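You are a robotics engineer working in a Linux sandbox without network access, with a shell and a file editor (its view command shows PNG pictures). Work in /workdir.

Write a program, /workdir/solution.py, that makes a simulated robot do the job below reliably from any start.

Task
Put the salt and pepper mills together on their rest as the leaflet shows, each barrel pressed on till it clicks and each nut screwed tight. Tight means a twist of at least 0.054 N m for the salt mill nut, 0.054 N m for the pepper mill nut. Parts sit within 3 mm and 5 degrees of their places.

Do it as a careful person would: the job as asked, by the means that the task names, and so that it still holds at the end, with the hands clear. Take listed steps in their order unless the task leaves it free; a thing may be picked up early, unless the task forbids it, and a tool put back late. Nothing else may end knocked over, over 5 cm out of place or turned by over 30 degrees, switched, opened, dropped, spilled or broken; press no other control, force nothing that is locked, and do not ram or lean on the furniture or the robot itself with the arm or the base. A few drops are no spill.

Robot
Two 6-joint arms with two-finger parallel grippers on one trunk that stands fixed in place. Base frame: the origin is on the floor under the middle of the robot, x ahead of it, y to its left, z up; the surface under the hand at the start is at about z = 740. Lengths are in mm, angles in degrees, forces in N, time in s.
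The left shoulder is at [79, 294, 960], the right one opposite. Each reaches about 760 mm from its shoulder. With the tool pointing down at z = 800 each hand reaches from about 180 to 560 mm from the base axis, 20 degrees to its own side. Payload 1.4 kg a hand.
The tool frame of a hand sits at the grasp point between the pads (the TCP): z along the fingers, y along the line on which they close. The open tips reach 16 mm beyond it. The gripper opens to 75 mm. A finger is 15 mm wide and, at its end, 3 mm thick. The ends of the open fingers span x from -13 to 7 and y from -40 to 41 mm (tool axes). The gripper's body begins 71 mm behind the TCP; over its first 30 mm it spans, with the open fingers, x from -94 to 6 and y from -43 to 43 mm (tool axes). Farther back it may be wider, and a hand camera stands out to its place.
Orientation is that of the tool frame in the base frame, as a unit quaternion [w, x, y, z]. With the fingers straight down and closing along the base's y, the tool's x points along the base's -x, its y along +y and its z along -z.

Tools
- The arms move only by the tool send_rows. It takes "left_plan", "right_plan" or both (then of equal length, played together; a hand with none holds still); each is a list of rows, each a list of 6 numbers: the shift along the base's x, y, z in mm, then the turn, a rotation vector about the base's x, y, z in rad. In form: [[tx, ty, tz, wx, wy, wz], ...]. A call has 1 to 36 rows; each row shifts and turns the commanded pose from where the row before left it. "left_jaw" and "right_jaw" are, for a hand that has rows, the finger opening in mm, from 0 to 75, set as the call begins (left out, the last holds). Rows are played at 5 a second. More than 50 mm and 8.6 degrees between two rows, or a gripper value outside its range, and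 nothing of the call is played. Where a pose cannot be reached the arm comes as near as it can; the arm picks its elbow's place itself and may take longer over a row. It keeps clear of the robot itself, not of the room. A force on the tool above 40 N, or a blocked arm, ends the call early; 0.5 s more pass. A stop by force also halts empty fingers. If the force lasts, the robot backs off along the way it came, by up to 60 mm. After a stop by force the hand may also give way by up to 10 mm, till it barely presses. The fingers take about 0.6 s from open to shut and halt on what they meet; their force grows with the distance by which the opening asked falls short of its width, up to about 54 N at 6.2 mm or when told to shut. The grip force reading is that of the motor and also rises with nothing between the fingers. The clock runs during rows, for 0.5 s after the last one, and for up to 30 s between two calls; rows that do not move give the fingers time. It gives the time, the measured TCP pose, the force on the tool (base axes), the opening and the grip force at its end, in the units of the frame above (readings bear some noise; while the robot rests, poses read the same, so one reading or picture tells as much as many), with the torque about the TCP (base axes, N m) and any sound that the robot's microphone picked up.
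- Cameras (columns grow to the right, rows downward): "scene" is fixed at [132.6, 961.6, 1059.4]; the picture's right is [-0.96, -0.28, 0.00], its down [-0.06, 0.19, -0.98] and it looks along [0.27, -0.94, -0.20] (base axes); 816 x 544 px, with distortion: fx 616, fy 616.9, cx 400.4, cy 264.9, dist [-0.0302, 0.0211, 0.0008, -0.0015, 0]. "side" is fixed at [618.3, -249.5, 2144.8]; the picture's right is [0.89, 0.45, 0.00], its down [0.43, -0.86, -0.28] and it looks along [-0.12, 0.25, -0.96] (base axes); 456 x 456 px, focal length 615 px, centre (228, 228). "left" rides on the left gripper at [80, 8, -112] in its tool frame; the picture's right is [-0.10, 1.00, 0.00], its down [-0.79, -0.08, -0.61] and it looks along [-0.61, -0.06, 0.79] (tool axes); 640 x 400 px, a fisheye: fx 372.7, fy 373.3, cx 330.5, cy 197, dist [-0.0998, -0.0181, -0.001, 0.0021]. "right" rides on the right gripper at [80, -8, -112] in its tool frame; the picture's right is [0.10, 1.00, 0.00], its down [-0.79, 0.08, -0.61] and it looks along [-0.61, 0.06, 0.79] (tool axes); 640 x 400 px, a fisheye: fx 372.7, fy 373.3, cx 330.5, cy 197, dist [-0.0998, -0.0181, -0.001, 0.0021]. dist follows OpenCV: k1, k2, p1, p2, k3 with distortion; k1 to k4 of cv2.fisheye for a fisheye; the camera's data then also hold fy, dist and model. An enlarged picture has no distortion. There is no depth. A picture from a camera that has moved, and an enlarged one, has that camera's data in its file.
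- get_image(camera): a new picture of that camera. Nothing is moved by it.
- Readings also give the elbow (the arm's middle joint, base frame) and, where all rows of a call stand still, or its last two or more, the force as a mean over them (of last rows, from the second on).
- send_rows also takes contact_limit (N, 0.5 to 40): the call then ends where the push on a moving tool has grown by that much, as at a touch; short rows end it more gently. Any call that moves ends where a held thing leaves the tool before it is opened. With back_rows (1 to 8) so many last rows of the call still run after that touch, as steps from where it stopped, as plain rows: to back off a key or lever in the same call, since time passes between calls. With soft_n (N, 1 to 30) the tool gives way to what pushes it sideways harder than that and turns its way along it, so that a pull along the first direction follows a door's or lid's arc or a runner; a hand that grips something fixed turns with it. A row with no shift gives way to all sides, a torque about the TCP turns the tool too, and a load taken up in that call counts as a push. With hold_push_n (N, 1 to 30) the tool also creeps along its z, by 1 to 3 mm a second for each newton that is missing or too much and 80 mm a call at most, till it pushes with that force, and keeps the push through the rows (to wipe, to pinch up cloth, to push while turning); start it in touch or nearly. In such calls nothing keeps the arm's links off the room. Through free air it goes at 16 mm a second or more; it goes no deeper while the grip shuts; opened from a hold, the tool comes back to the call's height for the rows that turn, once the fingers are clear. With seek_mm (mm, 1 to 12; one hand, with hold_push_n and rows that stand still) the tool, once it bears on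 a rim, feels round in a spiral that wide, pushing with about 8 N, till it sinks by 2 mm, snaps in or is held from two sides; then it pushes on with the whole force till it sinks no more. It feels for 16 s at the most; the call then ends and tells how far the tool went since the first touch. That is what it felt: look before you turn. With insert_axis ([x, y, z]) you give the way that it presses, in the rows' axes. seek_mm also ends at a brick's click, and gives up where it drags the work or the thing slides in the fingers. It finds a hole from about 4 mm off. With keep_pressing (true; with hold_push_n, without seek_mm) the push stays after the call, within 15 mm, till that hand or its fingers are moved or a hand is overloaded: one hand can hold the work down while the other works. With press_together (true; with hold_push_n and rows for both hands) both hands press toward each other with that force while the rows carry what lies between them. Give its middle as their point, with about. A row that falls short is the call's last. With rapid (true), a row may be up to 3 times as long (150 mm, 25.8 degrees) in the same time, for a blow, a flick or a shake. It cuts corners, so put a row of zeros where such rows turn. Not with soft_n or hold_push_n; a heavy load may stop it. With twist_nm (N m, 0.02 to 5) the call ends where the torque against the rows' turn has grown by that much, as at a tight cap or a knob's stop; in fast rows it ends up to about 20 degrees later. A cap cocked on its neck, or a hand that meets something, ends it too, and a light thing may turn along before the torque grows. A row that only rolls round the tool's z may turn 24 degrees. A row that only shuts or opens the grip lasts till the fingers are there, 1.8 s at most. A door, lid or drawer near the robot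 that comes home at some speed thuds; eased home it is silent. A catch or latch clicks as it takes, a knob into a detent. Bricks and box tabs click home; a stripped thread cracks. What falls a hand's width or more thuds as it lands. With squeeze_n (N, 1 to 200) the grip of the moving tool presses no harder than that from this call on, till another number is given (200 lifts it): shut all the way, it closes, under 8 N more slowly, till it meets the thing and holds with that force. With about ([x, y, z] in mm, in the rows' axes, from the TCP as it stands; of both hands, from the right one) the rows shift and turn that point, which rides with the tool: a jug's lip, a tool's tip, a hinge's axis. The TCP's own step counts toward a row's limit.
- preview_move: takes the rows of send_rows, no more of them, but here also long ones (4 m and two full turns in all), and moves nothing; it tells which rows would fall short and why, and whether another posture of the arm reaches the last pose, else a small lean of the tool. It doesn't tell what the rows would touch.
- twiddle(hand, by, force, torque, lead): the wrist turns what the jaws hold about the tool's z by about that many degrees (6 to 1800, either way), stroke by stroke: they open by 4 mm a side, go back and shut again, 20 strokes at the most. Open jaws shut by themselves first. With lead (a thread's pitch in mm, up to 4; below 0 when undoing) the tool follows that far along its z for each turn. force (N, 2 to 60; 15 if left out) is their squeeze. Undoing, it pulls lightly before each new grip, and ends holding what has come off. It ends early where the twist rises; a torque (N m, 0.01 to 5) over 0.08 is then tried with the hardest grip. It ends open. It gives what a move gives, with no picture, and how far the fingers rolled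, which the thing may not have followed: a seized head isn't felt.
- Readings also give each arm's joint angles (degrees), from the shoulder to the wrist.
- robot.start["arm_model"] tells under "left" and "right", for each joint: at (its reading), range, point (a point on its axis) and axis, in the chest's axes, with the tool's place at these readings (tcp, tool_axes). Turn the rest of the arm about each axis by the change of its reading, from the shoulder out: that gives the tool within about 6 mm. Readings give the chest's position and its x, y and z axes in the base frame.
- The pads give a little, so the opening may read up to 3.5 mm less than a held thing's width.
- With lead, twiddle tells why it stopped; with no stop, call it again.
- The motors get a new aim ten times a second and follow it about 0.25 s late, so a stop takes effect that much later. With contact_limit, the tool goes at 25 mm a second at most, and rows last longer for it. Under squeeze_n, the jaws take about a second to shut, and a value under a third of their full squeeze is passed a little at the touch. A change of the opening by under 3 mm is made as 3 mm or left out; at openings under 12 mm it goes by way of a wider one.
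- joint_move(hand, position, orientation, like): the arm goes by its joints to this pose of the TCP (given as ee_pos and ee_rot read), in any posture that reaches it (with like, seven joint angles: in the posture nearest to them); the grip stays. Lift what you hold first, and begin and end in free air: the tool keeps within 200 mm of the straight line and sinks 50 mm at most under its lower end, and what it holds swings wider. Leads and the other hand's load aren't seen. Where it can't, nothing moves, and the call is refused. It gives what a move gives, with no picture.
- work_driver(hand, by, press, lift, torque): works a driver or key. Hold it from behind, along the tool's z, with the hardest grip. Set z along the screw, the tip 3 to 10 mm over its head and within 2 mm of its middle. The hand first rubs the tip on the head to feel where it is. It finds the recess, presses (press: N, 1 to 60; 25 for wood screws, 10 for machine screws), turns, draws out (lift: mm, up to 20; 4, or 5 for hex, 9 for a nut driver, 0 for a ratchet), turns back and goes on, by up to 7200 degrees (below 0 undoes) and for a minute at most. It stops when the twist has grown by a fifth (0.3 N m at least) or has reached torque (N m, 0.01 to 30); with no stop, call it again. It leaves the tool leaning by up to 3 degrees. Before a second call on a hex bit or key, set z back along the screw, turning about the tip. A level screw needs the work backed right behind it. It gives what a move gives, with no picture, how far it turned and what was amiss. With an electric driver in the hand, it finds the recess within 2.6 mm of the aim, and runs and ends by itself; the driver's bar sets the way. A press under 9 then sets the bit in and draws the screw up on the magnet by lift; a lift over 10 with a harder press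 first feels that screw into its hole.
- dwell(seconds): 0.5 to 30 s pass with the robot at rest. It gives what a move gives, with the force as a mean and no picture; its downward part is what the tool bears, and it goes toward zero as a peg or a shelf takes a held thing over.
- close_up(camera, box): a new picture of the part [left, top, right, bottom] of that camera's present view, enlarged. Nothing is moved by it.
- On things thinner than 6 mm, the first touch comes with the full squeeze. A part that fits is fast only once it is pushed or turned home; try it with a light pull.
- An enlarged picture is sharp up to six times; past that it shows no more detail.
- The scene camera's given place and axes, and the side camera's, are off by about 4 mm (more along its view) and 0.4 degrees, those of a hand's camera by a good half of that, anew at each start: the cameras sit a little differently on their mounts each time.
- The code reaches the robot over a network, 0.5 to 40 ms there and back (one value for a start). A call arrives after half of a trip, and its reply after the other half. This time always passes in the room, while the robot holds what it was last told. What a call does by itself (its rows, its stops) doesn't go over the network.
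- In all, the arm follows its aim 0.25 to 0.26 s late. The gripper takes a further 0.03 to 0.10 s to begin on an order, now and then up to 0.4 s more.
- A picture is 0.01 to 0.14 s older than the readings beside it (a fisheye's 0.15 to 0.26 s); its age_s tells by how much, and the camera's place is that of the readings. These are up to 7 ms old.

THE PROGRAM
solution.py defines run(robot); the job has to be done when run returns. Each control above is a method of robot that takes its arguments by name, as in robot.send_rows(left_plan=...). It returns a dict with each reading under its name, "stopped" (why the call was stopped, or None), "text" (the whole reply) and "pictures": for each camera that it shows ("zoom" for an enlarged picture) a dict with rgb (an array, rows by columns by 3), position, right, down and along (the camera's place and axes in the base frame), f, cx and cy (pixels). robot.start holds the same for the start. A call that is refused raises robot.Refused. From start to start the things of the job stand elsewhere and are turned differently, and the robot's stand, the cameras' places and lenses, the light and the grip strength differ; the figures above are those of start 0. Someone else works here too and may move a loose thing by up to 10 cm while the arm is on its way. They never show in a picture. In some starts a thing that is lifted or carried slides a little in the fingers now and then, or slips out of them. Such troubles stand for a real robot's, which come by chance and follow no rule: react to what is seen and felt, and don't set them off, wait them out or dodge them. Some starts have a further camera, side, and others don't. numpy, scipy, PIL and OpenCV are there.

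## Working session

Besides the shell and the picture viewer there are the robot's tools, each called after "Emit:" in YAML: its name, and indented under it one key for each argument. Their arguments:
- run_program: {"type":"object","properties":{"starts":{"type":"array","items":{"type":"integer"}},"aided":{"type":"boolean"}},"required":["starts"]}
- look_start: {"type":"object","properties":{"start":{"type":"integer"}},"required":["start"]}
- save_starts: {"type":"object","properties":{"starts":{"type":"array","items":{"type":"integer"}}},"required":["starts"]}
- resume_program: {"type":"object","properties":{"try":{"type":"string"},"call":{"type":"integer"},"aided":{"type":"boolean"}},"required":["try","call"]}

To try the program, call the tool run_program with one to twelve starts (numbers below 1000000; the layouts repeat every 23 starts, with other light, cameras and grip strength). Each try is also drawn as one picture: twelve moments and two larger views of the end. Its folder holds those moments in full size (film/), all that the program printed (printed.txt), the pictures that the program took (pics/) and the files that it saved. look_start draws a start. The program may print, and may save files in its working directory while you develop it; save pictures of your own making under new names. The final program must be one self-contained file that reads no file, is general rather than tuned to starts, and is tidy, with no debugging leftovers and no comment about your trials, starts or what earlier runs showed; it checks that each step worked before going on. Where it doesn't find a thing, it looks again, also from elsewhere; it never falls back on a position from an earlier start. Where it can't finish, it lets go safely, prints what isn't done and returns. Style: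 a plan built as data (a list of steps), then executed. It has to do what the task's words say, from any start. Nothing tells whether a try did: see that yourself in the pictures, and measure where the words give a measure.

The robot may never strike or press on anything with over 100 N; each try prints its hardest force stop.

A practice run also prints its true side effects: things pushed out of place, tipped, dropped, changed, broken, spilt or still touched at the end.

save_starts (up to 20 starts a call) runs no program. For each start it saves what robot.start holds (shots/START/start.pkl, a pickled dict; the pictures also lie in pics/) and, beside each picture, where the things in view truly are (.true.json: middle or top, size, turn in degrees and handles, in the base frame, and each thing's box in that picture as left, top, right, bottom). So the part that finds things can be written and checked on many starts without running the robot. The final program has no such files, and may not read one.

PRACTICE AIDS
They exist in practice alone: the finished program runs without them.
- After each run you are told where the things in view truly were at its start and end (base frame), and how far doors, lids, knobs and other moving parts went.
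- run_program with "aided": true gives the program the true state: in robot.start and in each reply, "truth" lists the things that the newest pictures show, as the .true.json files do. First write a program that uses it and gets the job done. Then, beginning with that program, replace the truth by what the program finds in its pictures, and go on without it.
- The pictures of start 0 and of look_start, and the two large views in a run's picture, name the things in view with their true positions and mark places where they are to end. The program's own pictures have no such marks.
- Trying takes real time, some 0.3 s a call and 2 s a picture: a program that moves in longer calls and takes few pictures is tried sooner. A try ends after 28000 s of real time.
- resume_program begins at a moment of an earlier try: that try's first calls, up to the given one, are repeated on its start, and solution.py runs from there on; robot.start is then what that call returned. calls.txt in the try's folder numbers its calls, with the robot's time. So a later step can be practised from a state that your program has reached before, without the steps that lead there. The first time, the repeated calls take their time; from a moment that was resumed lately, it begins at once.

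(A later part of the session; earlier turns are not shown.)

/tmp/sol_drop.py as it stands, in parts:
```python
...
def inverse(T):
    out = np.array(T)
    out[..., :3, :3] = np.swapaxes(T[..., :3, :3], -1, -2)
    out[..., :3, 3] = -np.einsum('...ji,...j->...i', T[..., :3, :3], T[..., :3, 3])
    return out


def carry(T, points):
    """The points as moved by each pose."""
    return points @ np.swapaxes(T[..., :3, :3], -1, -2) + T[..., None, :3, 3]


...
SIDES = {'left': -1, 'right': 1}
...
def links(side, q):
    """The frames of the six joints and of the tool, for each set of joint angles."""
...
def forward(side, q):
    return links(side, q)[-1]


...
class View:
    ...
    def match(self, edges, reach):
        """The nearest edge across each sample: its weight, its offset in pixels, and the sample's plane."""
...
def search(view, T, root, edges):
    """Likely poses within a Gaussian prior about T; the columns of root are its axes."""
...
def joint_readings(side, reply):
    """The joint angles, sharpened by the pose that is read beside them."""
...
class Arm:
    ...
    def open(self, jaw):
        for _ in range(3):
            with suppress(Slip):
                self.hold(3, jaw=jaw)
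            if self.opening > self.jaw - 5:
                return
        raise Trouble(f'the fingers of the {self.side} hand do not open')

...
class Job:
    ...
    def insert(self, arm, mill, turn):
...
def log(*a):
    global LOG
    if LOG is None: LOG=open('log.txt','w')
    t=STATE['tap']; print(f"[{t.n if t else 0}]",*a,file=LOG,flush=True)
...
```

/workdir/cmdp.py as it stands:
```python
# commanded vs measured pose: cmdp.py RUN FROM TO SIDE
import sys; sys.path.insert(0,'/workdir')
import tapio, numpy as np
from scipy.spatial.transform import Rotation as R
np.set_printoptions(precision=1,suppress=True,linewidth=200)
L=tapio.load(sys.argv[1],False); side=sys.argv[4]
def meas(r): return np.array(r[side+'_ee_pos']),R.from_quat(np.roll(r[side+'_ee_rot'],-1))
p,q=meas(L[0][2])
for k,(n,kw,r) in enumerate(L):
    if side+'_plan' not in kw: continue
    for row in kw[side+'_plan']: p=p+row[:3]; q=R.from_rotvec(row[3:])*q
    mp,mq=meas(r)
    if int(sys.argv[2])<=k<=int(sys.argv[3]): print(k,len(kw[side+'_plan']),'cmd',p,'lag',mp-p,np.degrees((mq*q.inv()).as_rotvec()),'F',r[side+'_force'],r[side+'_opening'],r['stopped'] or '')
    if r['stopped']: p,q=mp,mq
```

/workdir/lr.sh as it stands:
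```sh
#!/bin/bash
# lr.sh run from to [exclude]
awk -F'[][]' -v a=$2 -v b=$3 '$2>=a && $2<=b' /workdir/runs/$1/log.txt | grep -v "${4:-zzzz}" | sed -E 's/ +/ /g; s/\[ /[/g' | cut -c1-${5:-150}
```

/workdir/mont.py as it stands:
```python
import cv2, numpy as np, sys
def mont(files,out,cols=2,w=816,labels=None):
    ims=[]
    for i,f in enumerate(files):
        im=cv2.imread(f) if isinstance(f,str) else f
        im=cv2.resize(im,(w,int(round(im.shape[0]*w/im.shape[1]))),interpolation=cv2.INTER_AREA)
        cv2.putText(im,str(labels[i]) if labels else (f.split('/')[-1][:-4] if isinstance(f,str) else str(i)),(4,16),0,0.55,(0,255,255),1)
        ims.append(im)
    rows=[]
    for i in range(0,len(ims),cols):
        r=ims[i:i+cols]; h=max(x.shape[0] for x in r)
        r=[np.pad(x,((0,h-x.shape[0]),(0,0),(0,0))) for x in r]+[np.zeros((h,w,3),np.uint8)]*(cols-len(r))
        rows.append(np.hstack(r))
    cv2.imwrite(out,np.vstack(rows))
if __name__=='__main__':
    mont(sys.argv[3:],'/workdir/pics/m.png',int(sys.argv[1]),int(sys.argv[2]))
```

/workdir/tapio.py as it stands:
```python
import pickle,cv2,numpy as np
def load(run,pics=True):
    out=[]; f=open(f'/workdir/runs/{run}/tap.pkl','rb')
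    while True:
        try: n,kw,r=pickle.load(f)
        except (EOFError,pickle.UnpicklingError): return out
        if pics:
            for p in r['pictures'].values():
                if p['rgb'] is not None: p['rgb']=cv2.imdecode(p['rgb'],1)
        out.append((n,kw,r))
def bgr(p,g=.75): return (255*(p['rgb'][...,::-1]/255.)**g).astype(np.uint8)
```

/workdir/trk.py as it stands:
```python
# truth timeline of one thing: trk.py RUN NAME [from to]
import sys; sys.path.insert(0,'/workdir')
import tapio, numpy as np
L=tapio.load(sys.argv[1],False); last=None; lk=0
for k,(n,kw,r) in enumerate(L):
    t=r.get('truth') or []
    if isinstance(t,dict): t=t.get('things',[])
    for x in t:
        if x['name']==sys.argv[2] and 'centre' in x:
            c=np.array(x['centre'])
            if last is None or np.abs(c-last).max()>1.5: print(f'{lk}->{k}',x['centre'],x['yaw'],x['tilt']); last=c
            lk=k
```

View /workdir/pics/m.png

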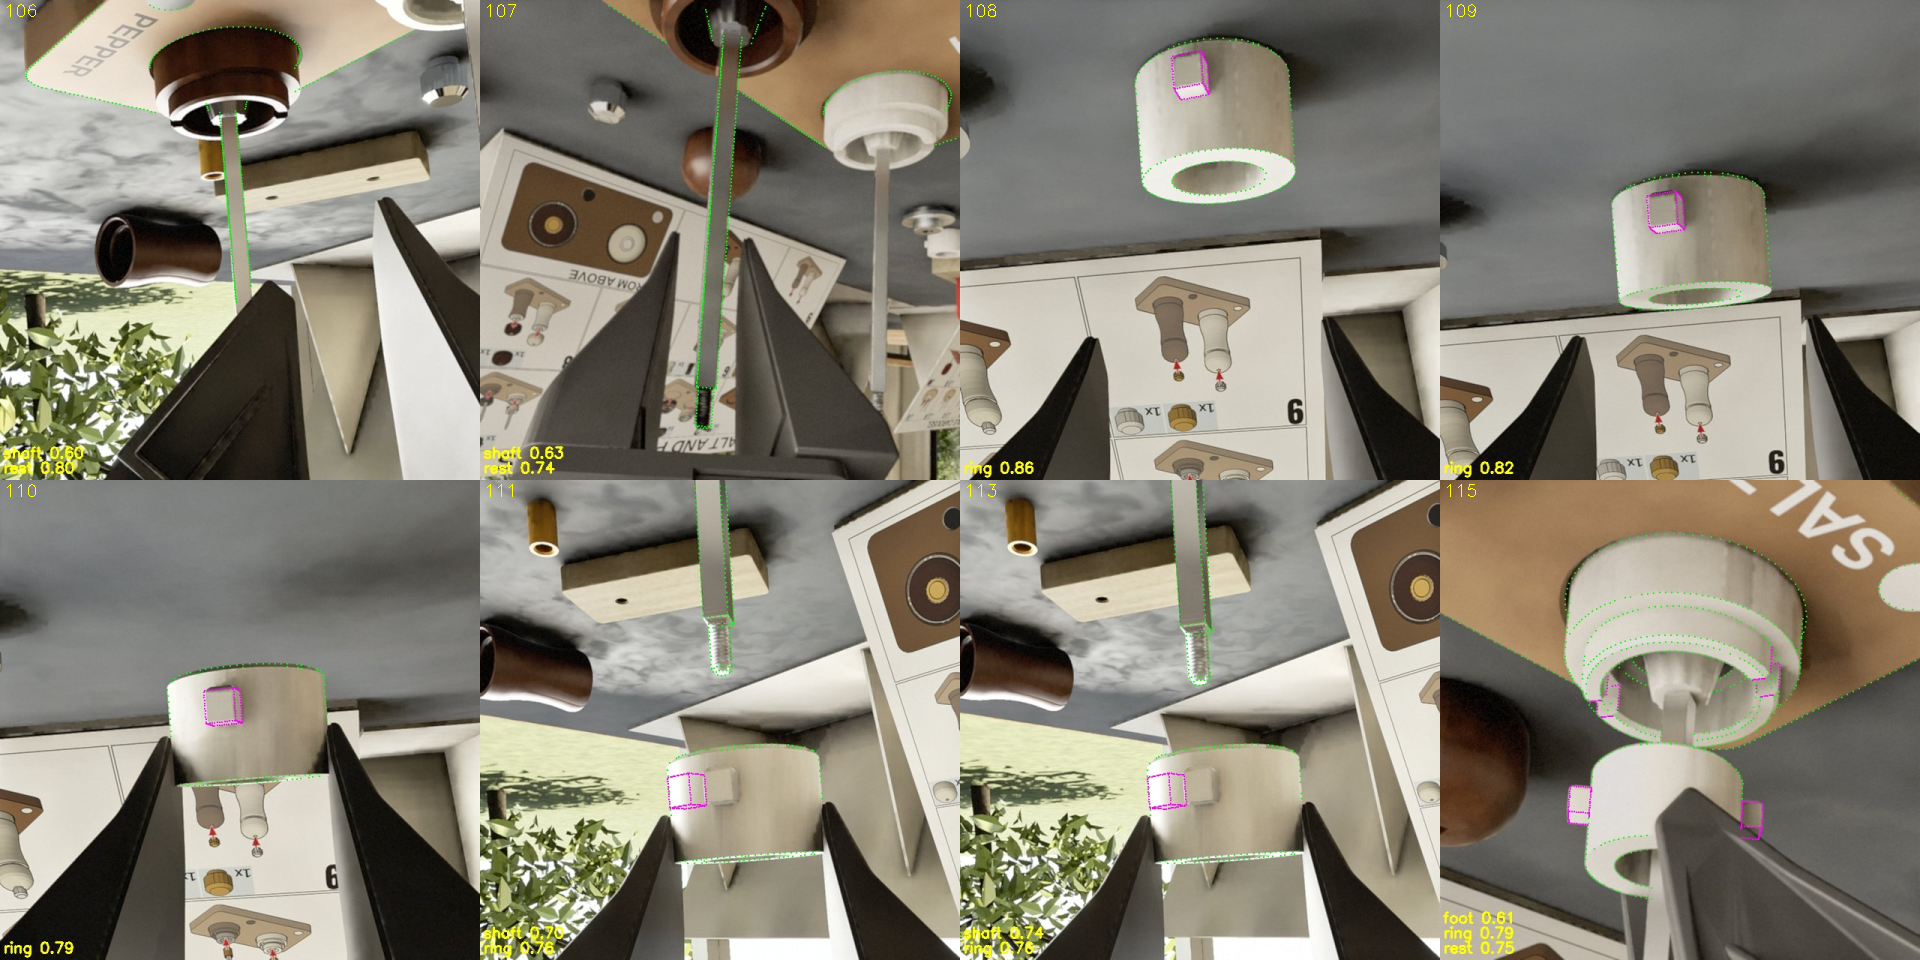

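```bash
cd /workdir && ./lr.sh 023_start6 252 316 "key\|inspect\|see " | head -70; python3 cmdp.py 023_start6 252 282 right
```

```text
[252] WATCH cost 0.7 dist 300 from vertical 69 own 45 apart 76
[256] line_up miss [-13.8 -12.8 7.8] turn [-3.5 5.9 -0.6]
[259] line_up miss [-0.2 -3.7 -9.3] turn [-1.6 -1. 0.8]
[262] line_up miss [-4.3 -0.2 -5. ] turn [-0.8 1.1 0.1]
[264] lower 26.8 p0 miss [-0.3 0.6 1.8] F [-0.2 0.4 -0.6]
[265] lower 21.8 p0 miss [1.8 1.8 7. ] F [-1.6 -0.6 -1.3]
[266] lower 25.3 p1 miss [-2.8 -1.1 0.8] F [0.5 -0.2 0.1]
[267] lower 20.3 p0 miss [0.5 0.9 6.2] F [2.6 2.5 -0.9]
[268] lower 23.0 p1 miss [-2.8 -1.5 -0.1] F [-0.7 -0.8 -1.2]
[269] lower 18.0 p0 miss [1. 0.7 7.2] F [0.7 -0.1 -0.2]
[270] lower 21.7 p1 miss [-4.3 -2.6 -0.4] F [-0.1 -0.4 -0.3]
[271] lower 16.7 p0 miss [1. 0.9 6.2] F [0.6 1.1 0.7]
[272] lower 19.4 p1 miss [-2.9 -1.4 0.3] F [-2.3 -1.1 -0.3]
[273] lower 16.9 p0 miss [0.2 0.1 4.9] F [2. 1.4 -0.8]
[274] lower 18.2 p1 miss [-1.6 -0.7 2.1] F [-0.3 -0.6 -1.8]
[275] lower 15.7 p0 miss [0.2 0.1 4.9] F [-1.2 0.9 -0.7]
[276] lower 17.2 p1 miss [-2.2 -1.1 1.6] F [-3.5 -1.3 -0.7]
[277] lower 14.7 p0 miss [0.4 0.2 5.9] F [1.5 0.4 -0.9]
[278] lower 17.0 p1 miss [-1.4 -0.7 1.6] F [1.7 0.3 -0.8]
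[279] lower 14.5 p0 miss [-0.1 0.1 4.7] F [0.5 1.2 0.1]
[280] lower 15.8 p1 miss [-2.4 -1.6 1.3] F [-0.9 0.2 0.5]
[281] lower 13.3 p0 miss [0.2 0.8 5.3] F [-0.1 0.1 0.6]
[282] lower 15.1 p1 miss [-2.9 -1.9 0.5] F [-0.4 0. -0.1]
[283] lower 15.1 p0 miss [-1.9 -0.5 2.4] F [0.9 -0.5 -1.4]
[284] lower 12.6 p0 miss [-0.6 -0.2 5. ] F [-0.2 -0.6 -1.1]
[285] lower 14.1 p1 miss [-2.3 -1.1 0.7] F [-2.6 -1.4 0. ]
[286] lower 14.1 p0 miss [0.1 -0.3 2.1] F [-1.2 -0.3 -1.2]
[287] lower 11.6 p0 miss [0.2 -0.2 3.8] F [-0.9 -0.1 -0.5]
[288] lower 11.9 p1 miss [-2.7 -1.7 0. ] F [-2.2 0.1 -0.7]
[289] lower 9.4 p0 miss [0.8 0.9 5.2] F [0.6 0.3 -1. ]
[290] lower 11.1 p1 miss [-2.1 -1.2 0.9] F [0.5 -0.4 -0.9]
[291] lower 8.6 p0 miss [1.3 1.7 5.6] F [0. 0.1 0. ]
[292] lower 10.7 p1 miss [-0.4 -0.1 1.7] F [-0.6 -0.4 -0.6]
[293] lower 8.2 p0 miss [1.4 0.9 5.6] F [-1.2 -0.1 -0.4]
[294] lower 10.3 p1 miss [-1.4 -0.6 0.9] F [0.6 -0.9 -0.2]
[295] lower 7.8 p0 miss [1.3 0.6 4.6] F [1. 0.1 0.3]
[296] lower 9.0 p1 miss [-0.2 0.3 2. ] F [0.7 -0.5 0.5]
[297] lower 6.5 p0 miss [2.5 1.8 6.1] F [0.4 0.1 0. ]
[298] lower 9.1 p1 miss [0. 0.3 2.1] F [0.2 -0.9 -0.4]
[299] lower 6.6 p0 miss [2.5 1.8 5.9] F [0.4 -1.1 -0.5]
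[300] lower 9.0 p1 miss [0. 0.4 2.1] F [-0.9 -0.9 -0.7]
[301] lower 6.5 p0 miss [2.9 1.1 5.8] F [0.5 0.3 -0.9]
[302] lower 8.8 p1 miss [1.4 0.1 2.9] F [1.3 0.9 0.8]
[303] lower 8.1 p2 miss [0.8 -0. 2.6] F [0.3 -0.7 2.5]
[304] lower 7.2 p3 miss [0.6 -0.1 3.2] F [0.4 -0.7 2.7]
[305] wiggle 10.3 -> 11.6 [2.2 0.2 0.3]
[306] wiggle 10.3 -> 10.8 [-0.8 0.3 2. ]
[307] wiggle 10.3 -> 5.4 [1.8 0.8 -0.3]
[308] lower 2.9 p0 miss [0.7 0.5 2.4] F [1.7 0.5 -0.3]
[309] lower 0.4 p0 miss [0.5 0.6 4.4] F [-1.6 -1. -0.2]
[310] lower 1.3 p1 miss [-1.6 0.2 1.2] F [-2. -1.2 0.3]
[311] lower -1.2 p0 miss [-0.7 1. 4.1] F [0.8 -0.7 -0.5]
[312] lower -0.6 p1 miss [-1.3 0.5 1.8] F [0.9 1.3 0.6]
[313] lower -3.1 p0 miss [-0.5 0.7 4.8] F [-1.5 0. -1.5]
[314] lower -1.8 p1 miss [-1. 0.5 3.2] F [0.7 -0.5 -0.5]
[315] lower -2.2 p2 miss [-0.9 0.7 3.3] F [0.3 -0.6 1.6]
[316] lower -2.4 p3 miss [-1.5 0.5 2.8] F [0. -1.4 5. ]
[316] met 0.4389515957276444
252 14 cmd [479.2 -29.2 876.7] lag [-3.8 -3.5 -3.4] [-0.7  1.1 -0.3] F [-1.6, -0.5, -0.9] 5.3 
257 22 cmd [482.6 -23.1 865.7] lag [-2.5 -2.3 -6.8] [-0.8  1.2 -0.2] F [0.7, 0.7, -1.4] 5.3 
260 6 cmd [483.8 -22.1 872.1] lag [ -4.4  -2.6 -10.5] [-1.3  1.   0. ] F [0.1, -0.6, -1.1] 5.3 
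263 6 cmd [485.7 -23.3 874.5] lag [-3.7 -1.  -8.3] [-1.2  1.4 -0.1] F [0.6, -0.1, -1.0] 5.3 
264 1 cmd [485.9 -23.9 869.4] lag [-3.8 -1.4 -6.4] [-0.8  1.2 -0. ] F [-0.2, 0.4, -0.6] 5.3 
265 1 cmd [486.3 -24.  864.5] lag [-3.3  0.8 -1.3] [-0.5  0.7  0. ] F [-1.6, -0.6, -1.3] 5.3 
266 1 cmd [481.7 -25.5 861.8] lag [-1.5 -0.9 -1.3] [-0.4  0.5 -0.2] F [0.5, -0.2, 0.1] 5.3 
267 1 cmd [486.2 -24.  863. ] lag [-3.3 -1.3 -2.1] [-0.5  0.9  0. ] F [2.6, 2.5, -0.9] 5.3 
268 1 cmd [482.5 -26.5 859.5] lag [-2.5 -0.4 -2.2] [-0.3  0.4  0.1] F [-0.7, -0.8, -1.2] 5.3 
269 1 cmd [486.3 -24.  860.7] lag [-3.6 -0.8 -1.1] [-0.6  0.8  0.1] F [0.7, -0.1, -0.2] 5.3 
270 1 cmd [482.1 -25.9 858.2] lag [-3.1 -1.4 -2.5] [-0.6  0.8  0.1] F [-0.1, -0.4, -0.3] 5.3 
271 1 cmd [486.1 -23.6 859.4] lag [-2.7 -1.7 -2.1] [-0.5  1.  -0. ] F [0.6, 1.1, 0.7] 5.3 
272 1 cmd [482.6 -26.6 855.9] lag [-2.7  0.4 -1.8] [-0.4  0.6  0.2] F [-2.3, -1.1, -0.3] 5.3 
273 1 cmd [486.  -23.4 859.6] lag [-3.3 -2.3 -3.4] [-0.6  1.  -0. ] F [2.0, 1.4, -0.8] 5.3 
274 1 cmd [482.5 -26.4 854.8] lag [-1.5  0.3  0.1] [-0.2  0.4  0.2] F [-0.3, -0.6, -1.8] 5.3 
275 1 cmd [486.2 -23.7 858.5] lag [-3.7 -1.6 -3.4] [-0.7  1.   0.1] F [-1.2, 0.9, -0.7] 5.3 
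276 1 cmd [482.4 -26.1 853.8] lag [-1.9 -0.  -0.5] [-0.3  0.4  0.1] F [-3.5, -1.3, -0.7] 5.3 
277 1 cmd [486.1 -23.5 857.4] lag [-3.9 -0.9 -2.3] [-0.8  1.   0.1] F [1.5, 0.4, -0.9] 5.3 
278 1 cmd [481.9 -25.3 853.7] lag [-0.9 -0.1 -0.7] [-0.2  0.2  0. ] F [1.7, 0.3, -0.8] 5.3 
279 1 cmd [486.  -23.2 857.3] lag [-4.  -1.4 -3.5] [-0.8  1.1  0.1] F [0.5, 1.2, 0.1] 5.3 
280 1 cmd [482.  -25.6 852.4] lag [-1.6 -0.9 -0.9] [-0.4  0.4 -0. ] F [-0.9, 0.2, 0.5] 5.3 
281 1 cmd [486.2 -23.5 856. ] lag [-4.1 -0.4 -2.9] [-0.7  1.   0.3] F [-0.1, 0.1, 0.6] 5.3 
282 1 cmd [481.9 -25.3 851.8] lag [-2.2 -0.8 -1.8] [-0.5  0.5  0.1] F [-0.4, 0.0, -0.1] 5.3 
```

```bash
cd /workdir && ./lr.sh 023_start12 1168 1215 "key\|inspect\|see " | head -40; echo ------; ./lr.sh 023_start16 300 340 "key\|inspect\|see rest" | head -60; echo -----; ./lr.sh 023_start16 1490 1580 "key\|inspect\|see \(rest\|hold\|head\|barr\|foot\|shaft\|coll\)" | head -40; grep -i "nut" runs/023_start16/printed.txt | head
```

```text
[1173] grip nut 18.9 force [-0.4 0.1 -0.1] pads on part [-0.7 -0.1 11.7]
[1175] place 0.38554187407432217 True [495.3 20.5 905.6]
[1176] WATCH cost 1.6 dist 300 from vertical 69 own 50 apart 77
[1179] line_up miss [0.2 -5.3 3.1] turn [0.1 0.2 -0.1]
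[1182] line_up miss [-1. -1.2 -4.2] turn [0.5 0.6 0. ]
[1183] lower 20.8 p0 miss [1.1 -1.3 1.8] F [2.4 -2.2 0.9]
[1184] lower 15.8 p0 miss [1.4 -0.8 1. ] F [2.2 -1.2 -0.2]
[1185] lower 13.3 p0 miss [1.6 -0.3 4. ] F [-0.7 -0.2 0.3]
[1186] lower 13.8 p1 miss [-0.1 0.5 0.8] F [3.1 -2.5 1.2]
[1187] lower 11.3 p0 miss [0.9 0. 3.2] F [2.7 -2.2 0.4]
[1188] lower 8.8 p0 miss [0.2 0.4 1.6] F [0.6 -1.3 -0.4]
[1189] lower 6.3 p0 miss [0.2 0.5 1.3] F [1.7 -0.8 0.7]
[1190] lower 3.8 p0 miss [0.3 0.4 1.8] F [-0.4 0.1 0.6]
[1191] lower 1.3 p0 miss [0.2 0.5 4.2] F [0.6 -1.2 1.6]
[1192] lower 2.1 p1 miss [-0.2 0.8 3.1] F [-0.4 0.1 2.4]
[1193] lower 1.7 p2 miss [-0.1 0.3 3.5] F [-3.5 2.1 0.2]
[1194] lower 1.7 p3 miss [-0.2 0.6 2.9] F [-3.4 3.3 1.5]
[1194] met 4.542234765816488
[1197] TROUBLE a pose is beyond the reach of the left arm
[1197] ===== 23 screw down the pepper mill's nut clock 1754 real 2757 cpu 161
[1203] STROKE hold right pitch 46 turn pitch 36 angle 130 merit 9
[1210] gap 4.87
------
[300] v124 r see shaft 0.76 s7 n371 d[0.9 0.4 -0.3 0.4 -0.7] 
[300] SEATED salt shaft [1.4 -0.5 1.3] tilt 0.4 TRUE rest(506.0,-163.0,750.0 y-83.0 t0) foot(510.0,-113.0,767.0 y-159.0 t0) shaft(510.0,-113.0,829.0 y
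[300] ===== 6 fit the pepper mill's shaft clock 461 real 1102 cpu 91
[300] PLAN shaft at [549.3 -328.8 828.6] right pitch 24 bearing 240 pick 0.0 total 0.0
[304] v125 r see shaft 0.71 s7 n398 d[0.6 -0.6 -0.4 -0. 0.1] 
[306] v126 r see shaft 0.77 s3 n393 d[-0.4 0.4 -0.1 -0.1 0. ] 
[314] grip shaft 5.6 force [0.5 -0.1 0. ] pads on part [-0.5 1.2 70.6]
[316] v127 r see shaft 0.73 s3 n149 d[0.7 0.6 0. 0.3 -0.5] 
[316] place 0.010102081695014052 True [516.6 -217.4 756.3]
[317] WATCH cost 1.8 dist 300 from vertical 77 own 37 apart 71
[319] v128 r see shaft 0.69 s12 n152 d[1.4 0.3 -1.6 -0.3 0. ] 
[319] v128 r see foot 0.70 s9 n412 d[-0.6 -0.7 0.8 -0.1 -0.1] 
[320] v129 l see shaft 0.68 s4 n181 d[-1.9 1.8 1.8 1.2 0.4] MOVED
[320] v129 l see foot 0.64 s1 n325 d[-0.2 0.4 0.2 -0. -0.2] 
[320] line_up miss [-1.9 -0.7 10.4] turn [1. 0.5 -0.6]
[321] lower 39.4 p0 miss [-1.3 -1. -0.2] F [0.8 1.5 0. ]
[322] lower 34.4 p0 miss [1.1 -0.5 0.5] F [-0.9 -0.5 -0.5]
[323] lower 29.4 p0 miss [-0.2 -0.4 1. ] F [0.2 -0.5 0.3]
[324] lower 24.4 p0 miss [-1.1 1.4 0.8] F [-1. 0.4 -0.5]
[325] lower 19.4 p0 miss [-1. 1.3 1.6] F [0. -0.5 -1.2]
[326] lower 14.4 p0 miss [0.6 0.9 0.8] F [1. 0.7 -0.1]
[327] lower 14.4 p0 miss [0.4 0.3 -0.1] F [1.5 -0.1 0.1]
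[328] lower 11.9 p0 miss [0.7 0.5 0.5] F [0.1 0.8 -0.6]
[329] lower 9.4 p0 miss [0.6 0.5 1.5] F [-3.5 0.2 0.2]
[330] lower 6.9 p0 miss [0.3 0.8 3.7] F [-3.3 -0.7 2.1]
[331] lower 7.2 p1 miss [0.6 0.6 4. ] F [0.7 -0.7 3. ]
[332] lower 7.7 p2 miss [-0. 0.1 2.8] F [-3.3 -0.9 2.4]
[333] lower 7.0 p3 miss [0.2 -0.1 3.6] F [0.9 -0.1 4.6]
[334] wiggle 10.6 -> 10.8 [-0.1 -0.2 3.3]
[335] wiggle 10.6 -> 11.0 [1.2 0.2 2. ]
[336] wiggle 10.6 -> 11.1 [0.8 0.5 3.2]
[336] TROUBLE the shaft is held up 11 mm above its seat
-----
[1498] TROUBLE no free path is found for the left arm
[1503] v374 r see nut 0.15 s6 n116 d[-0.7 -1.5 -7.8 1. -0.8] MOVED
[1504] v375 r see nut 0.18 s5 n115 d[0.9 -0.8 -9.5 11.7 -3.1] MOVED
[1572] v402 r see nut 0.41 s15 n164 d[-1. -0. 8.7 -0.4 -0.7] 
[1572] TROUBLE no way is found to bring the nut to its place
[1574] TROUBLE no way is found to bring the nut to its place
[1576] TROUBLE no way is found to bring the nut to its place
[1578] TROUBLE no way is found to bring the nut to its place
[1580] TROUBLE no way is found to bring the nut to its place
FAIL 22 no way is found to bring the nut to its place
```

```bash
cd /workdir && ./lr.sh 023_start16 337 372 "key\|inspect\|see " | head -50; grep -n "v402" runs/023_start16/log.txt; python3 trk.py 023_start16 "pepper mill shaft" | tail -12; python3 mont.py 4 480 runs/023_start16/v/{127,128,129,130,131,132,401,402}.jpg
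```

```text
[343] place 0.01000702416107905 True [516.3 -217.3 756.4]
[345] WATCH cost 2.2 dist 350 from vertical 61 own 36 apart 65
[348] line_up miss [-1.7 -1.5 1.8] turn [-0.6 0.9 0.9]
[349] lower 30.8 p0 miss [-0.2 -0.9 -1. ] F [2.9 0.6 -1.4]
[350] lower 25.8 p0 miss [1.6 -0.3 2.6] F [3.1 1.8 -0.6]
[351] lower 20.8 p0 miss [1.5 -0.5 3.9] F [1.8 -0.3 0.4]
[352] lower 15.8 p0 miss [0.2 -0.6 3.3] F [1.1 -0.4 -0.1]
[353] lower 13.3 p0 miss [0.3 -0.1 4.7] F [0.3 0. 0.3]
[354] lower 10.8 p0 miss [-0.2 -0.1 4.4] F [0.2 -0.3 -1. ]
[355] lower 8.3 p0 miss [0.1 -0.1 4.5] F [-0.4 -0.5 -0.4]
[356] lower 5.8 p0 miss [-0.6 -0.1 4.1] F [-0.5 0.5 0.3]
[357] lower 3.3 p0 miss [-0.9 -0.1 3.7] F [0.4 -0.3 -0.2]
[358] lower 0.8 p0 miss [-1. -0.1 3.6] F [0.6 0.3 -0.9]
[359] lower -1.7 p0 miss [-0.6 0.1 5.8] F [0.5 0.2 -0.3]
[360] lower 0.6 p1 miss [-1.8 -0.1 1.2] F [0.1 0.7 -2.1]
[361] lower -1.9 p0 miss [-1.5 0.6 3.5] F [-1.7 -1.1 0.9]
[362] lower -4.4 p0 miss [-1.2 0.6 6. ] F [2.1 -0.4 2.2]
[363] lower -1.9 p1 miss [-1.6 0.8 3. ] F [-0.1 -0.2 4.4]
[364] lower -2.4 p2 miss [-1.7 0.4 3.4] F [-0.5 -0.3 2.4]
[365] lower -2.5 p3 miss [-2.1 0.6 3.2] F [-0.5 -0.8 5.4]
[365] met 0.7444172856331761
[370] SEATED pepper shaft [0.7 0.5 -1.2] tilt 1.5 TRUE foot(521.0,-212.0,767.0 y-171.0 t0) shaft(521.0,-212.0,829.0 y-81.0 t0)
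[370] ===== 7 fit the salt mill's ring clock 552 real 1200 cpu 96
[370] PLAN ring at [353.3 221.1 751.1] right pitch 54 bearing 10 pick 1.5 total 4.3
1449:[1572] v402 inspect nut 0.52 at [811.2 -25.7] -> [('nut', 0.43, 2.0), ('nut', 0.41, 1.8)]
1450:[1572] v402 r see nut 0.41 s15 n164 d[-1.  -0.   8.7 -0.4 -0.7] 
350->351 [523.0, -212.0, 852.0] -81.0 1
351->352 [523.0, -212.0, 847.0] -81.0 0
352->353 [523.0, -212.0, 845.0] -81.0 0
353->354 [522.0, -212.0, 842.0] -81.0 0
354->355 [523.0, -212.0, 840.0] -81.0 0
355->356 [522.0, -212.0, 837.0] -81.0 0
356->357 [522.0, -212.0, 834.0] -81.0 0
357->358 [521.0, -212.0, 832.0] -81.0 0
359->360 [521.0, -212.0, 829.0] -81.0 0
536->537 [523.0, -212.0, 829.0] -81.0 1
541->542 [521.0, -212.0, 829.0] -81.0 1
1372->1373 [523.0, -212.0, 829.0] -81.0 1
```

View /workdir/pics/m.png

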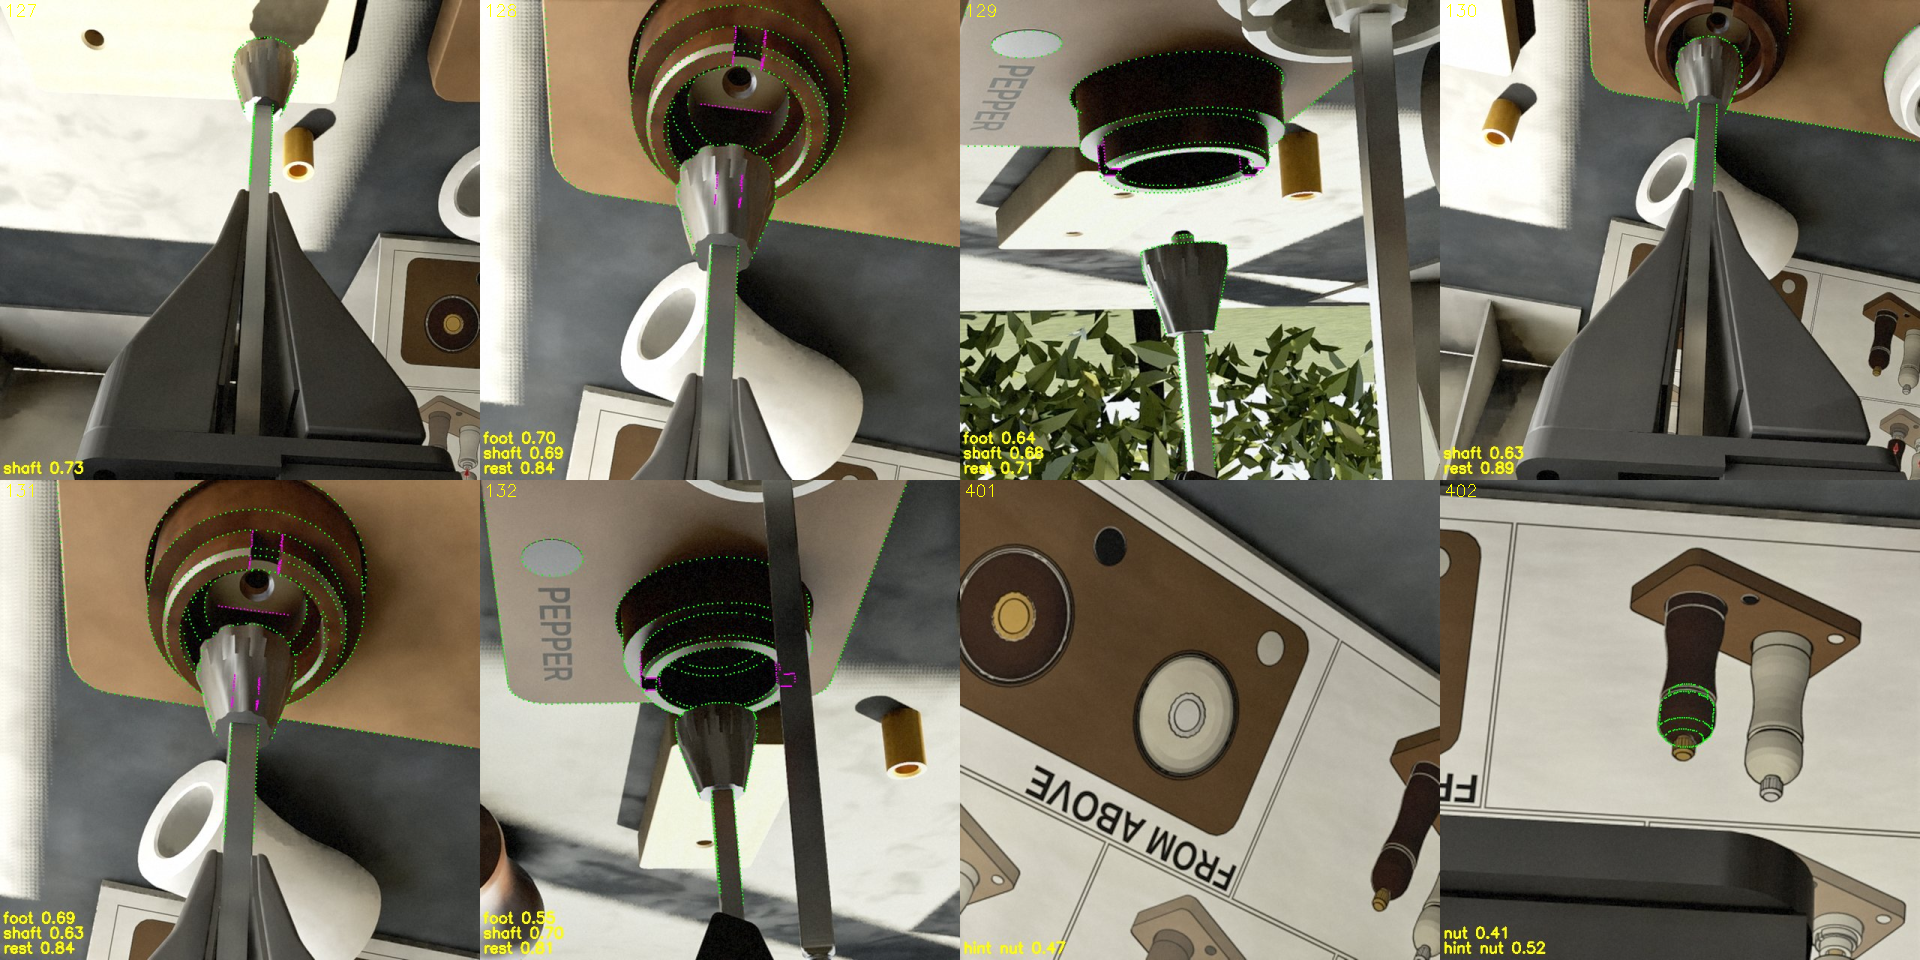

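View /workdir/runs/023_start16/film.png

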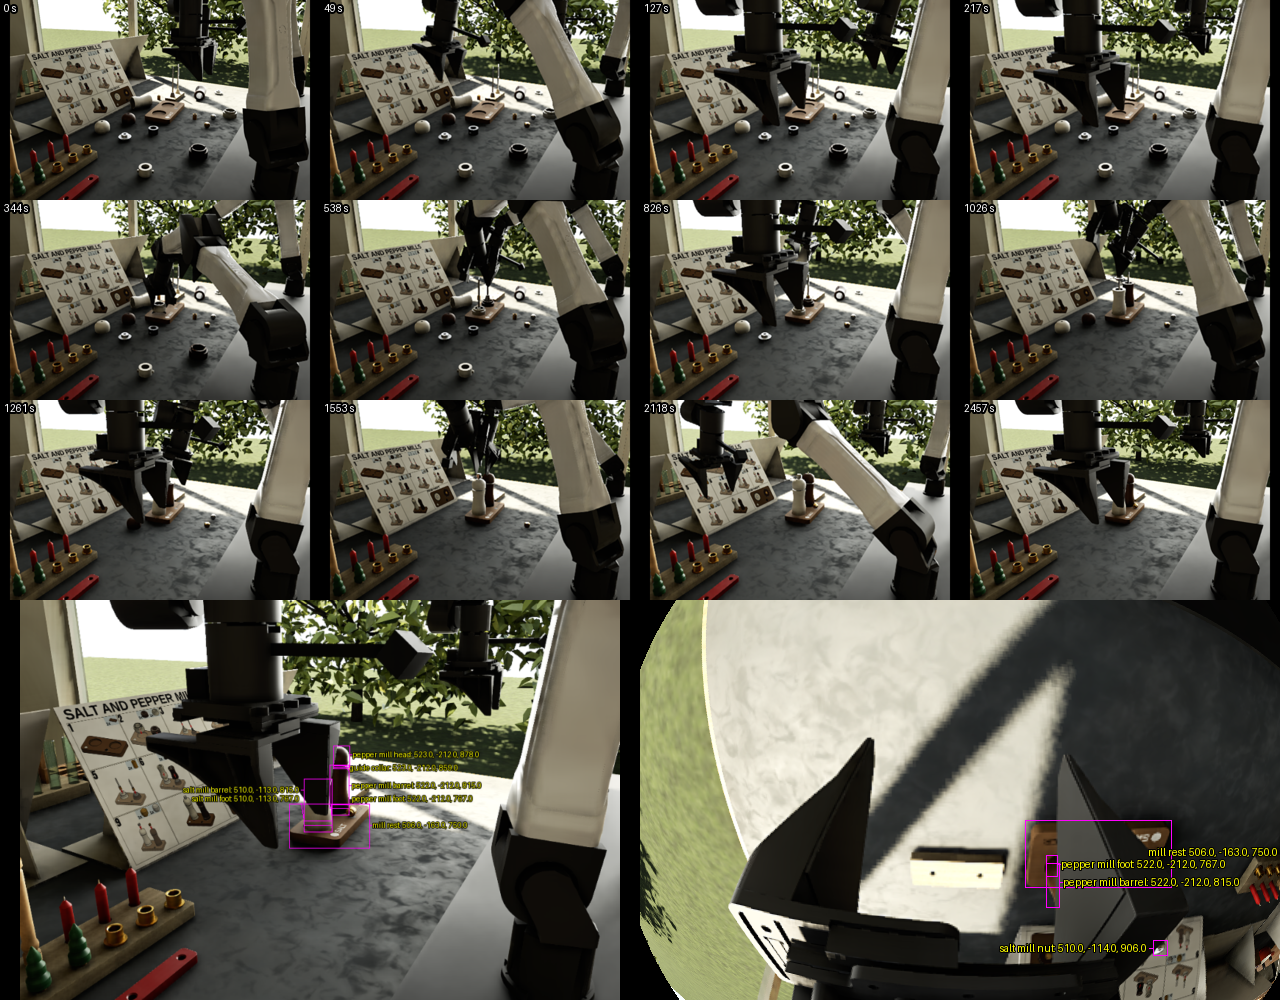

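```bash
cd /workdir && cat > /tmp/st.py <<'E'
import sys,glob,re,os; sys.path.insert(0,'/workdir'); sys.path.insert(0,'/workdir/m')
import tapio, numpy as np
from g_planner import *
np.set_printoptions(precision=1,suppress=True,linewidth=200)
devs=[]
for d in sorted(glob.glob('/workdir/runs/02[23]_start*')):
    run=os.path.basename(d); L=tapio.load(run,False)
    mount={s:carry(inverse(forward(s,joint_readings(s,L[0][2]))),np.array(L[0][2]['pictures'][s]['position'])[None])[0] for s in SIDES}
    own={s:L[0][2] for s in SIDES}; last=L[0][2]
    for k,(n,kw,r) in enumerate(L):
        if n=='send_rows':
            last=r
            for s in SIDES:
                if s+'_plan' in kw:
                    own[s]=r
                    if "robot's body" in r['text']:
                        q=joint_readings(s,r); F=links(s,q)
                        print(run,k,s,np.degrees(q),'tcp',F[-1][:3,3],'cam',carry(F[-1],mount[s][None])[0],'elbow',F[2][:3,3],'j4',F[3][:3,3],'j5',F[4][:3,3],re.search(r'short by [^)]*',r['text']).group(0))
        if n=='close_up' and run.startswith('023'):
            s=kw['camera']; p=np.array(r['pictures']['zoom']['position'])
            devs.append([np.linalg.norm(carry(forward(s,joint_readings(s,x)),mount[s][None])[0]-p) for x in (own[s],last)])
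devs=np.array(devs); print(len(devs)); 
for t in (0.3,0.5,1,2,4): print(t,(devs>t).sum(0))
E
OMP_NUM_THREADS=1 python3 /tmp/st.py; sed -n 95,150p m/b_shapes.py
```

```text
022_start2 436 right [ -6.3 -26.  133.6  72.5  87.8   2.2] tcp [ 171.7 -304.2  940.1] cam [  90.5 -304.6 1053.1] elbow [ -35.2 -289.5 1197.3] j4 [ 215.  -317.1 1180.3] j5 [ 214.8 -317.1 1106.3] short by 4.0 mm and 3.0 degrees
023_start21 555 left [ 57.8  20.1 149.3 -39.8 127.4  26.8] tcp [322.9  42.6 808.8] cam [190.5  80.4 796.6] elbow [ 118.9  206.4 1208. ] j4 [174.3 118.3 978.2] j5 [204.7  70.1 931. ] short by 4.0 mm and 0.0 degrees
023_start21 559 left [ 57.8  19.9 149.8 -39.6 128.1  26.7] tcp [322.1  47.1 808. ] cam [189.4  84.  796. ] elbow [ 118.5  207.  1208.2] j4 [173.3 119.9 977.9] j5 [203.4  72.  930.3] short by 11.0 mm and 0.0 degrees
023_start21 574 left [ 57.8  20.4 150.2 -40.3 129.2  27.2] tcp [322.4  51.2 806.2] cam [189.1  85.7 793.4] elbow [ 119.6  205.3 1207.5] j4 [172.4 121.3 975.6] j5 [202.5  73.6 927.7] short by 4.0 mm and 0.0 degrees
023_start21 591 left [ 58.   23.3 150.8 -43.9 126.8  26. ] tcp [317.4  47.3 793.5] cam [185.6  87.7 783.1] elbow [ 125.9  194.6 1202.5] j4 [170.8 122.7 965. ] j5 [200.7  74.7 917.2] short by 4.0 mm and 0.0 degrees
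023_start21 593 left [ 58.1  23.3 150.8 -43.8 126.8  26. ] tcp [316.8  47.1 793.3] cam [185.1  87.7 783.1] elbow [ 125.7  194.5 1202.5] j4 [170.5 122.5 965. ] j5 [200.4  74.6 917.2] short by 4.0 mm and 0.0 degrees
3222
0.3 [2768 2779]
0.5 [2049 2068]
1 [920 860]
2 [117  51]
4 [4 1]
    A keyed part also has features that repeat every key_period round its axis; key(eye) gives their edges.
    The bands (radius, bottom, top) are the cylinders that the hand has to keep clear of.
    """
    round = True

    def __init__(self, section, key=None, key_period=None, bands=None):
        self.section = np.array(section, float)
        self.key, self.key_period = key, key_period
        self.radius, self.height = self.section.max(0)
        self.bands = bands or [(self.radius, 0, self.height)]
        self.corners = box_corners((-self.radius, -self.radius, 0), (self.radius, self.radius, self.height))
        self.centre = self.corners.mean(0)
        self.sides = np.roll(self.section, -1, 0) - self.section
        self.normals = unit(self.sides[:, ::-1] * [1, -1])
        self.sharp = (self.normals * np.roll(self.normals, 1, 0)).sum(1) < 0.85
        self.step = min(1.3, self.radius / 12)
        self.side_of, self.part_of = self._spread(np.linalg.norm(self.sides, axis=1) / self.step)
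        self.corner_of, turn = self._spread(self.section[:, 0] * 2 * np.pi / self.step)
        self.angle_of = 2 * np.pi * turn
        self.solid = np.zeros((int(self.height * 10) + 21, int(self.radius * 10) + 11), np.uint8)
        cv2.fillPoly(self.solid, [np.round((self.section + [0, 1]) * 10).astype(np.int32)], 1)
        self.solid = cv2.erode(self.solid, np.ones((3, 3), np.uint8))
        self.skin = np.concatenate([arc((0, 0, z), radius, 9).points for radius, bottom, top in self.bands
                                    for z in np.linspace(bottom, top, int((top - bottom) / 9) + 2)])
        self.restings = self._restings()

    def _restings(self):
        """The ways in which it can lie on a level top, upright first."""
        heights, radii = np.nonzero(self.solid)
        balance = np.array([0, np.average(heights, weights=radii) / 10 - 1])
        hull, poses = ConvexHull(np.r_[self.section, self.section * [-1, 1]]), []
        for (a, b), (out, up, offset) in zip(hull.points[hull.simplices], hull.equations):
            if out > -1e-6 and (balance - a) @ (b - a) > 0 > (balance - b) @ (b - a):
                poses.append(shift(z=-offset) @ spin(1, np.arctan2(abs(out), -up)))
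        return [shift(x=-carry(T, self.centre[None])[0, 0]) @ T for T in sorted(poses, key=tilt)]

    @staticmethod
    def _spread(counts):
        counts = np.ceil(counts).astype(int)
        return np.repeat(np.arange(len(counts)), counts), np.concatenate([(np.arange(n) + 0.5) / max(n, 1) for n in counts])

    def hides(self, eye, points):
        ray = unit(eye - points)
        a = np.maximum((ray[:, :2] ** 2).sum(1), 1e-6)
        b = (ray[:, :2] * points[:, :2]).sum(1) / a
        half = np.sqrt(np.maximum(b ** 2 - ((points[:, :2] ** 2).sum(1) - self.radius ** 2) / a, 0))
        ends = np.sort((np.array([0, self.height]) - points[:, 2:]) / (ray[:, 2:] + 1e-9), axis=1)
        first, last = np.maximum(np.maximum(-b - half, ends[:, 0]), 0.5), np.minimum(-b + half, ends[:, 1])
        X = points[:, None] + ray[:, None] * (first[:, None] + (last - first)[:, None] * np.linspace(0, 1, 24) ** 1.5)[..., None]
        rows = np.clip(X[..., 2] * 10 + 10.5, 0, self.solid.shape[0] - 1).astype(int)
        columns = np.minimum(np.hypot(X[..., 0], X[..., 1]) * 10 + 0.5, self.solid.shape[1] - 1).astype(int)
        return (last > first) & self.solid[rows, columns].any(1)

    def turned_edges(self, eye):
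        """The outline and the creases of the turned body, hidden or not."""
        out, bearing = np.hypot(eye[0], eye[1]), np.arctan2(eye[1], eye[0])
```

```bash
cd /workdir && cat > /tmp/st2.py <<'E'
import glob,re,collections,numpy as np
C=collections.defaultdict(collections.Counter)
for d in sorted(glob.glob('/workdir/runs/023_start*')):
    lines=open(d+'/log.txt').read().split('\n'); kind=None; buf=[]
    for l in lines:
        m=re.search(r"===== \d+ fit the \w+ mill's (\w+)",l)
        if m: kind=m.group(1)
        m=re.match(r'\[(\d+)\] v(\d+) (\w) see (\w+) ([\d.]+) s(\d+) n(\d+).*?(MOVED)?\s*$',l)
        if m: buf.append(m.groups())
        elif 'line_up' in l:
            views=sorted({b[1] for b in buf},key=int)
            key=' | '.join(','.join(b[3]+('*' if b[7] else '')+('?' if float(b[4])<.3 else '') for b in buf if b[1]==v) for v in views)
            C[kind][key]+=1; buf=[]
        elif ' key ' not in l: buf=[]
for k,c in C.items():
    print('==',k)
    for key,n in c.most_common(14): print('  ',n,key)
E
python3 /tmp/st2.py
```

```text
== foot
   36 foot,rest | foot,rest
   3 foot,rest* | foot,rest
   1 foot*,rest* | foot,rest
   1 foot | foot,rest
== shaft
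   26 rest,shaft,foot | rest,shaft,foot
   11 rest,shaft,foot | rest,shaft*,foot
   7 shaft,foot | rest,shaft,foot
   3 rest,shaft*,foot | rest,shaft*,foot
   2 rest,shaft,foot* | rest,shaft,foot
   1 rest,shaft*,foot | rest,shaft,foot
   1 shaft,foot | rest,shaft*,foot
== ring
   29 ring,shaft
   14 rest,ring,foot | rest,ring,foot
   6 ring,shaft*
   6 rest,ring,shaft
   4 rest,ring,foot* | rest,ring,foot
   3 rest*,ring,foot | rest,ring,foot
   2 rest,ring,foot | rest,ring*,foot
   1 rest,ring*,shaft
   1 rest,ring,foot | rest*,ring,foot*
   1 rest*,ring,foot | rest*,ring,foot
   1 rest*,ring,foot* | rest,ring,foot
== sleeve
   15 sleeve,shaft | sleeve,shaft
   7 rest,sleeve,shaft | sleeve,shaft
   2 sleeve,shaft* | sleeve,shaft*
   1 rest,sleeve,shaft
   1 sleeve,shaft* | sleeve,shaft
   1 rest,sleeve,shaft | sleeve,shaft*
   1 sleeve,shaft | sleeve,shaft*
   1 sleeve,shaft | sleeve*,shaft
   1 rest,sleeve,shaft* | sleeve,shaft
== barrel
   10 barrel
   9 barrel,foot | rest,barrel,foot
   7 barrel,shaft
   7 barrel | rest,barrel,foot
   4 rest,barrel
   3 rest,barrel,shaft*
   3 rest,barrel,shaft
   2 barrel*
   2 rest,barrel,foot | rest,barrel,foot
   1 rest,barrel,shaft?
   1 barrel,foot | rest,barrel*,foot
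   1 barrel,foot* | rest,barrel,foot
   1 barrel,shaft*
   1 barrel,foot | rest,foot
== collar
   22 collar,shaft | collar,shaft
   7 collar,barrel | collar,barrel
   3 rest,collar,barrel | collar,barrel
   2 rest,collar,shaft | collar,shaft*
   2 rest,collar,shaft | collar,shaft
   1 collar,shaft | collar,shaft*
   1 collar,barrel | rest,collar,barrel
   1 collar,shaft* | collar,shaft
   1 rest,collar,barrel* | collar,barrel
   1 rest*,collar,shaft | collar*,shaft
   1 rest,collar,barrel | collar*,barrel
   1 collar*,barrel | collar,barrel
   1 rest*,collar,barrel | collar,barrel
   1 collar,barrel | collar*,barrel*
== head
   27 head,shaft | head,shaft
   3 rest,head,shaft | head,shaft
   2 head,shaft | head*,shaft
   1 rest,head | head,shaft
   1 head,shaft | head*,shaft*
   1 head,shaft | head,shaft*
   1 head*,shaft | head*,shaft
== nut
   19 nut | nut
   4 rest,nut | nut
   3 rest,nut
   1 nut | nut*
   1 rest,nut* | nut
   1 nut* | nut
```

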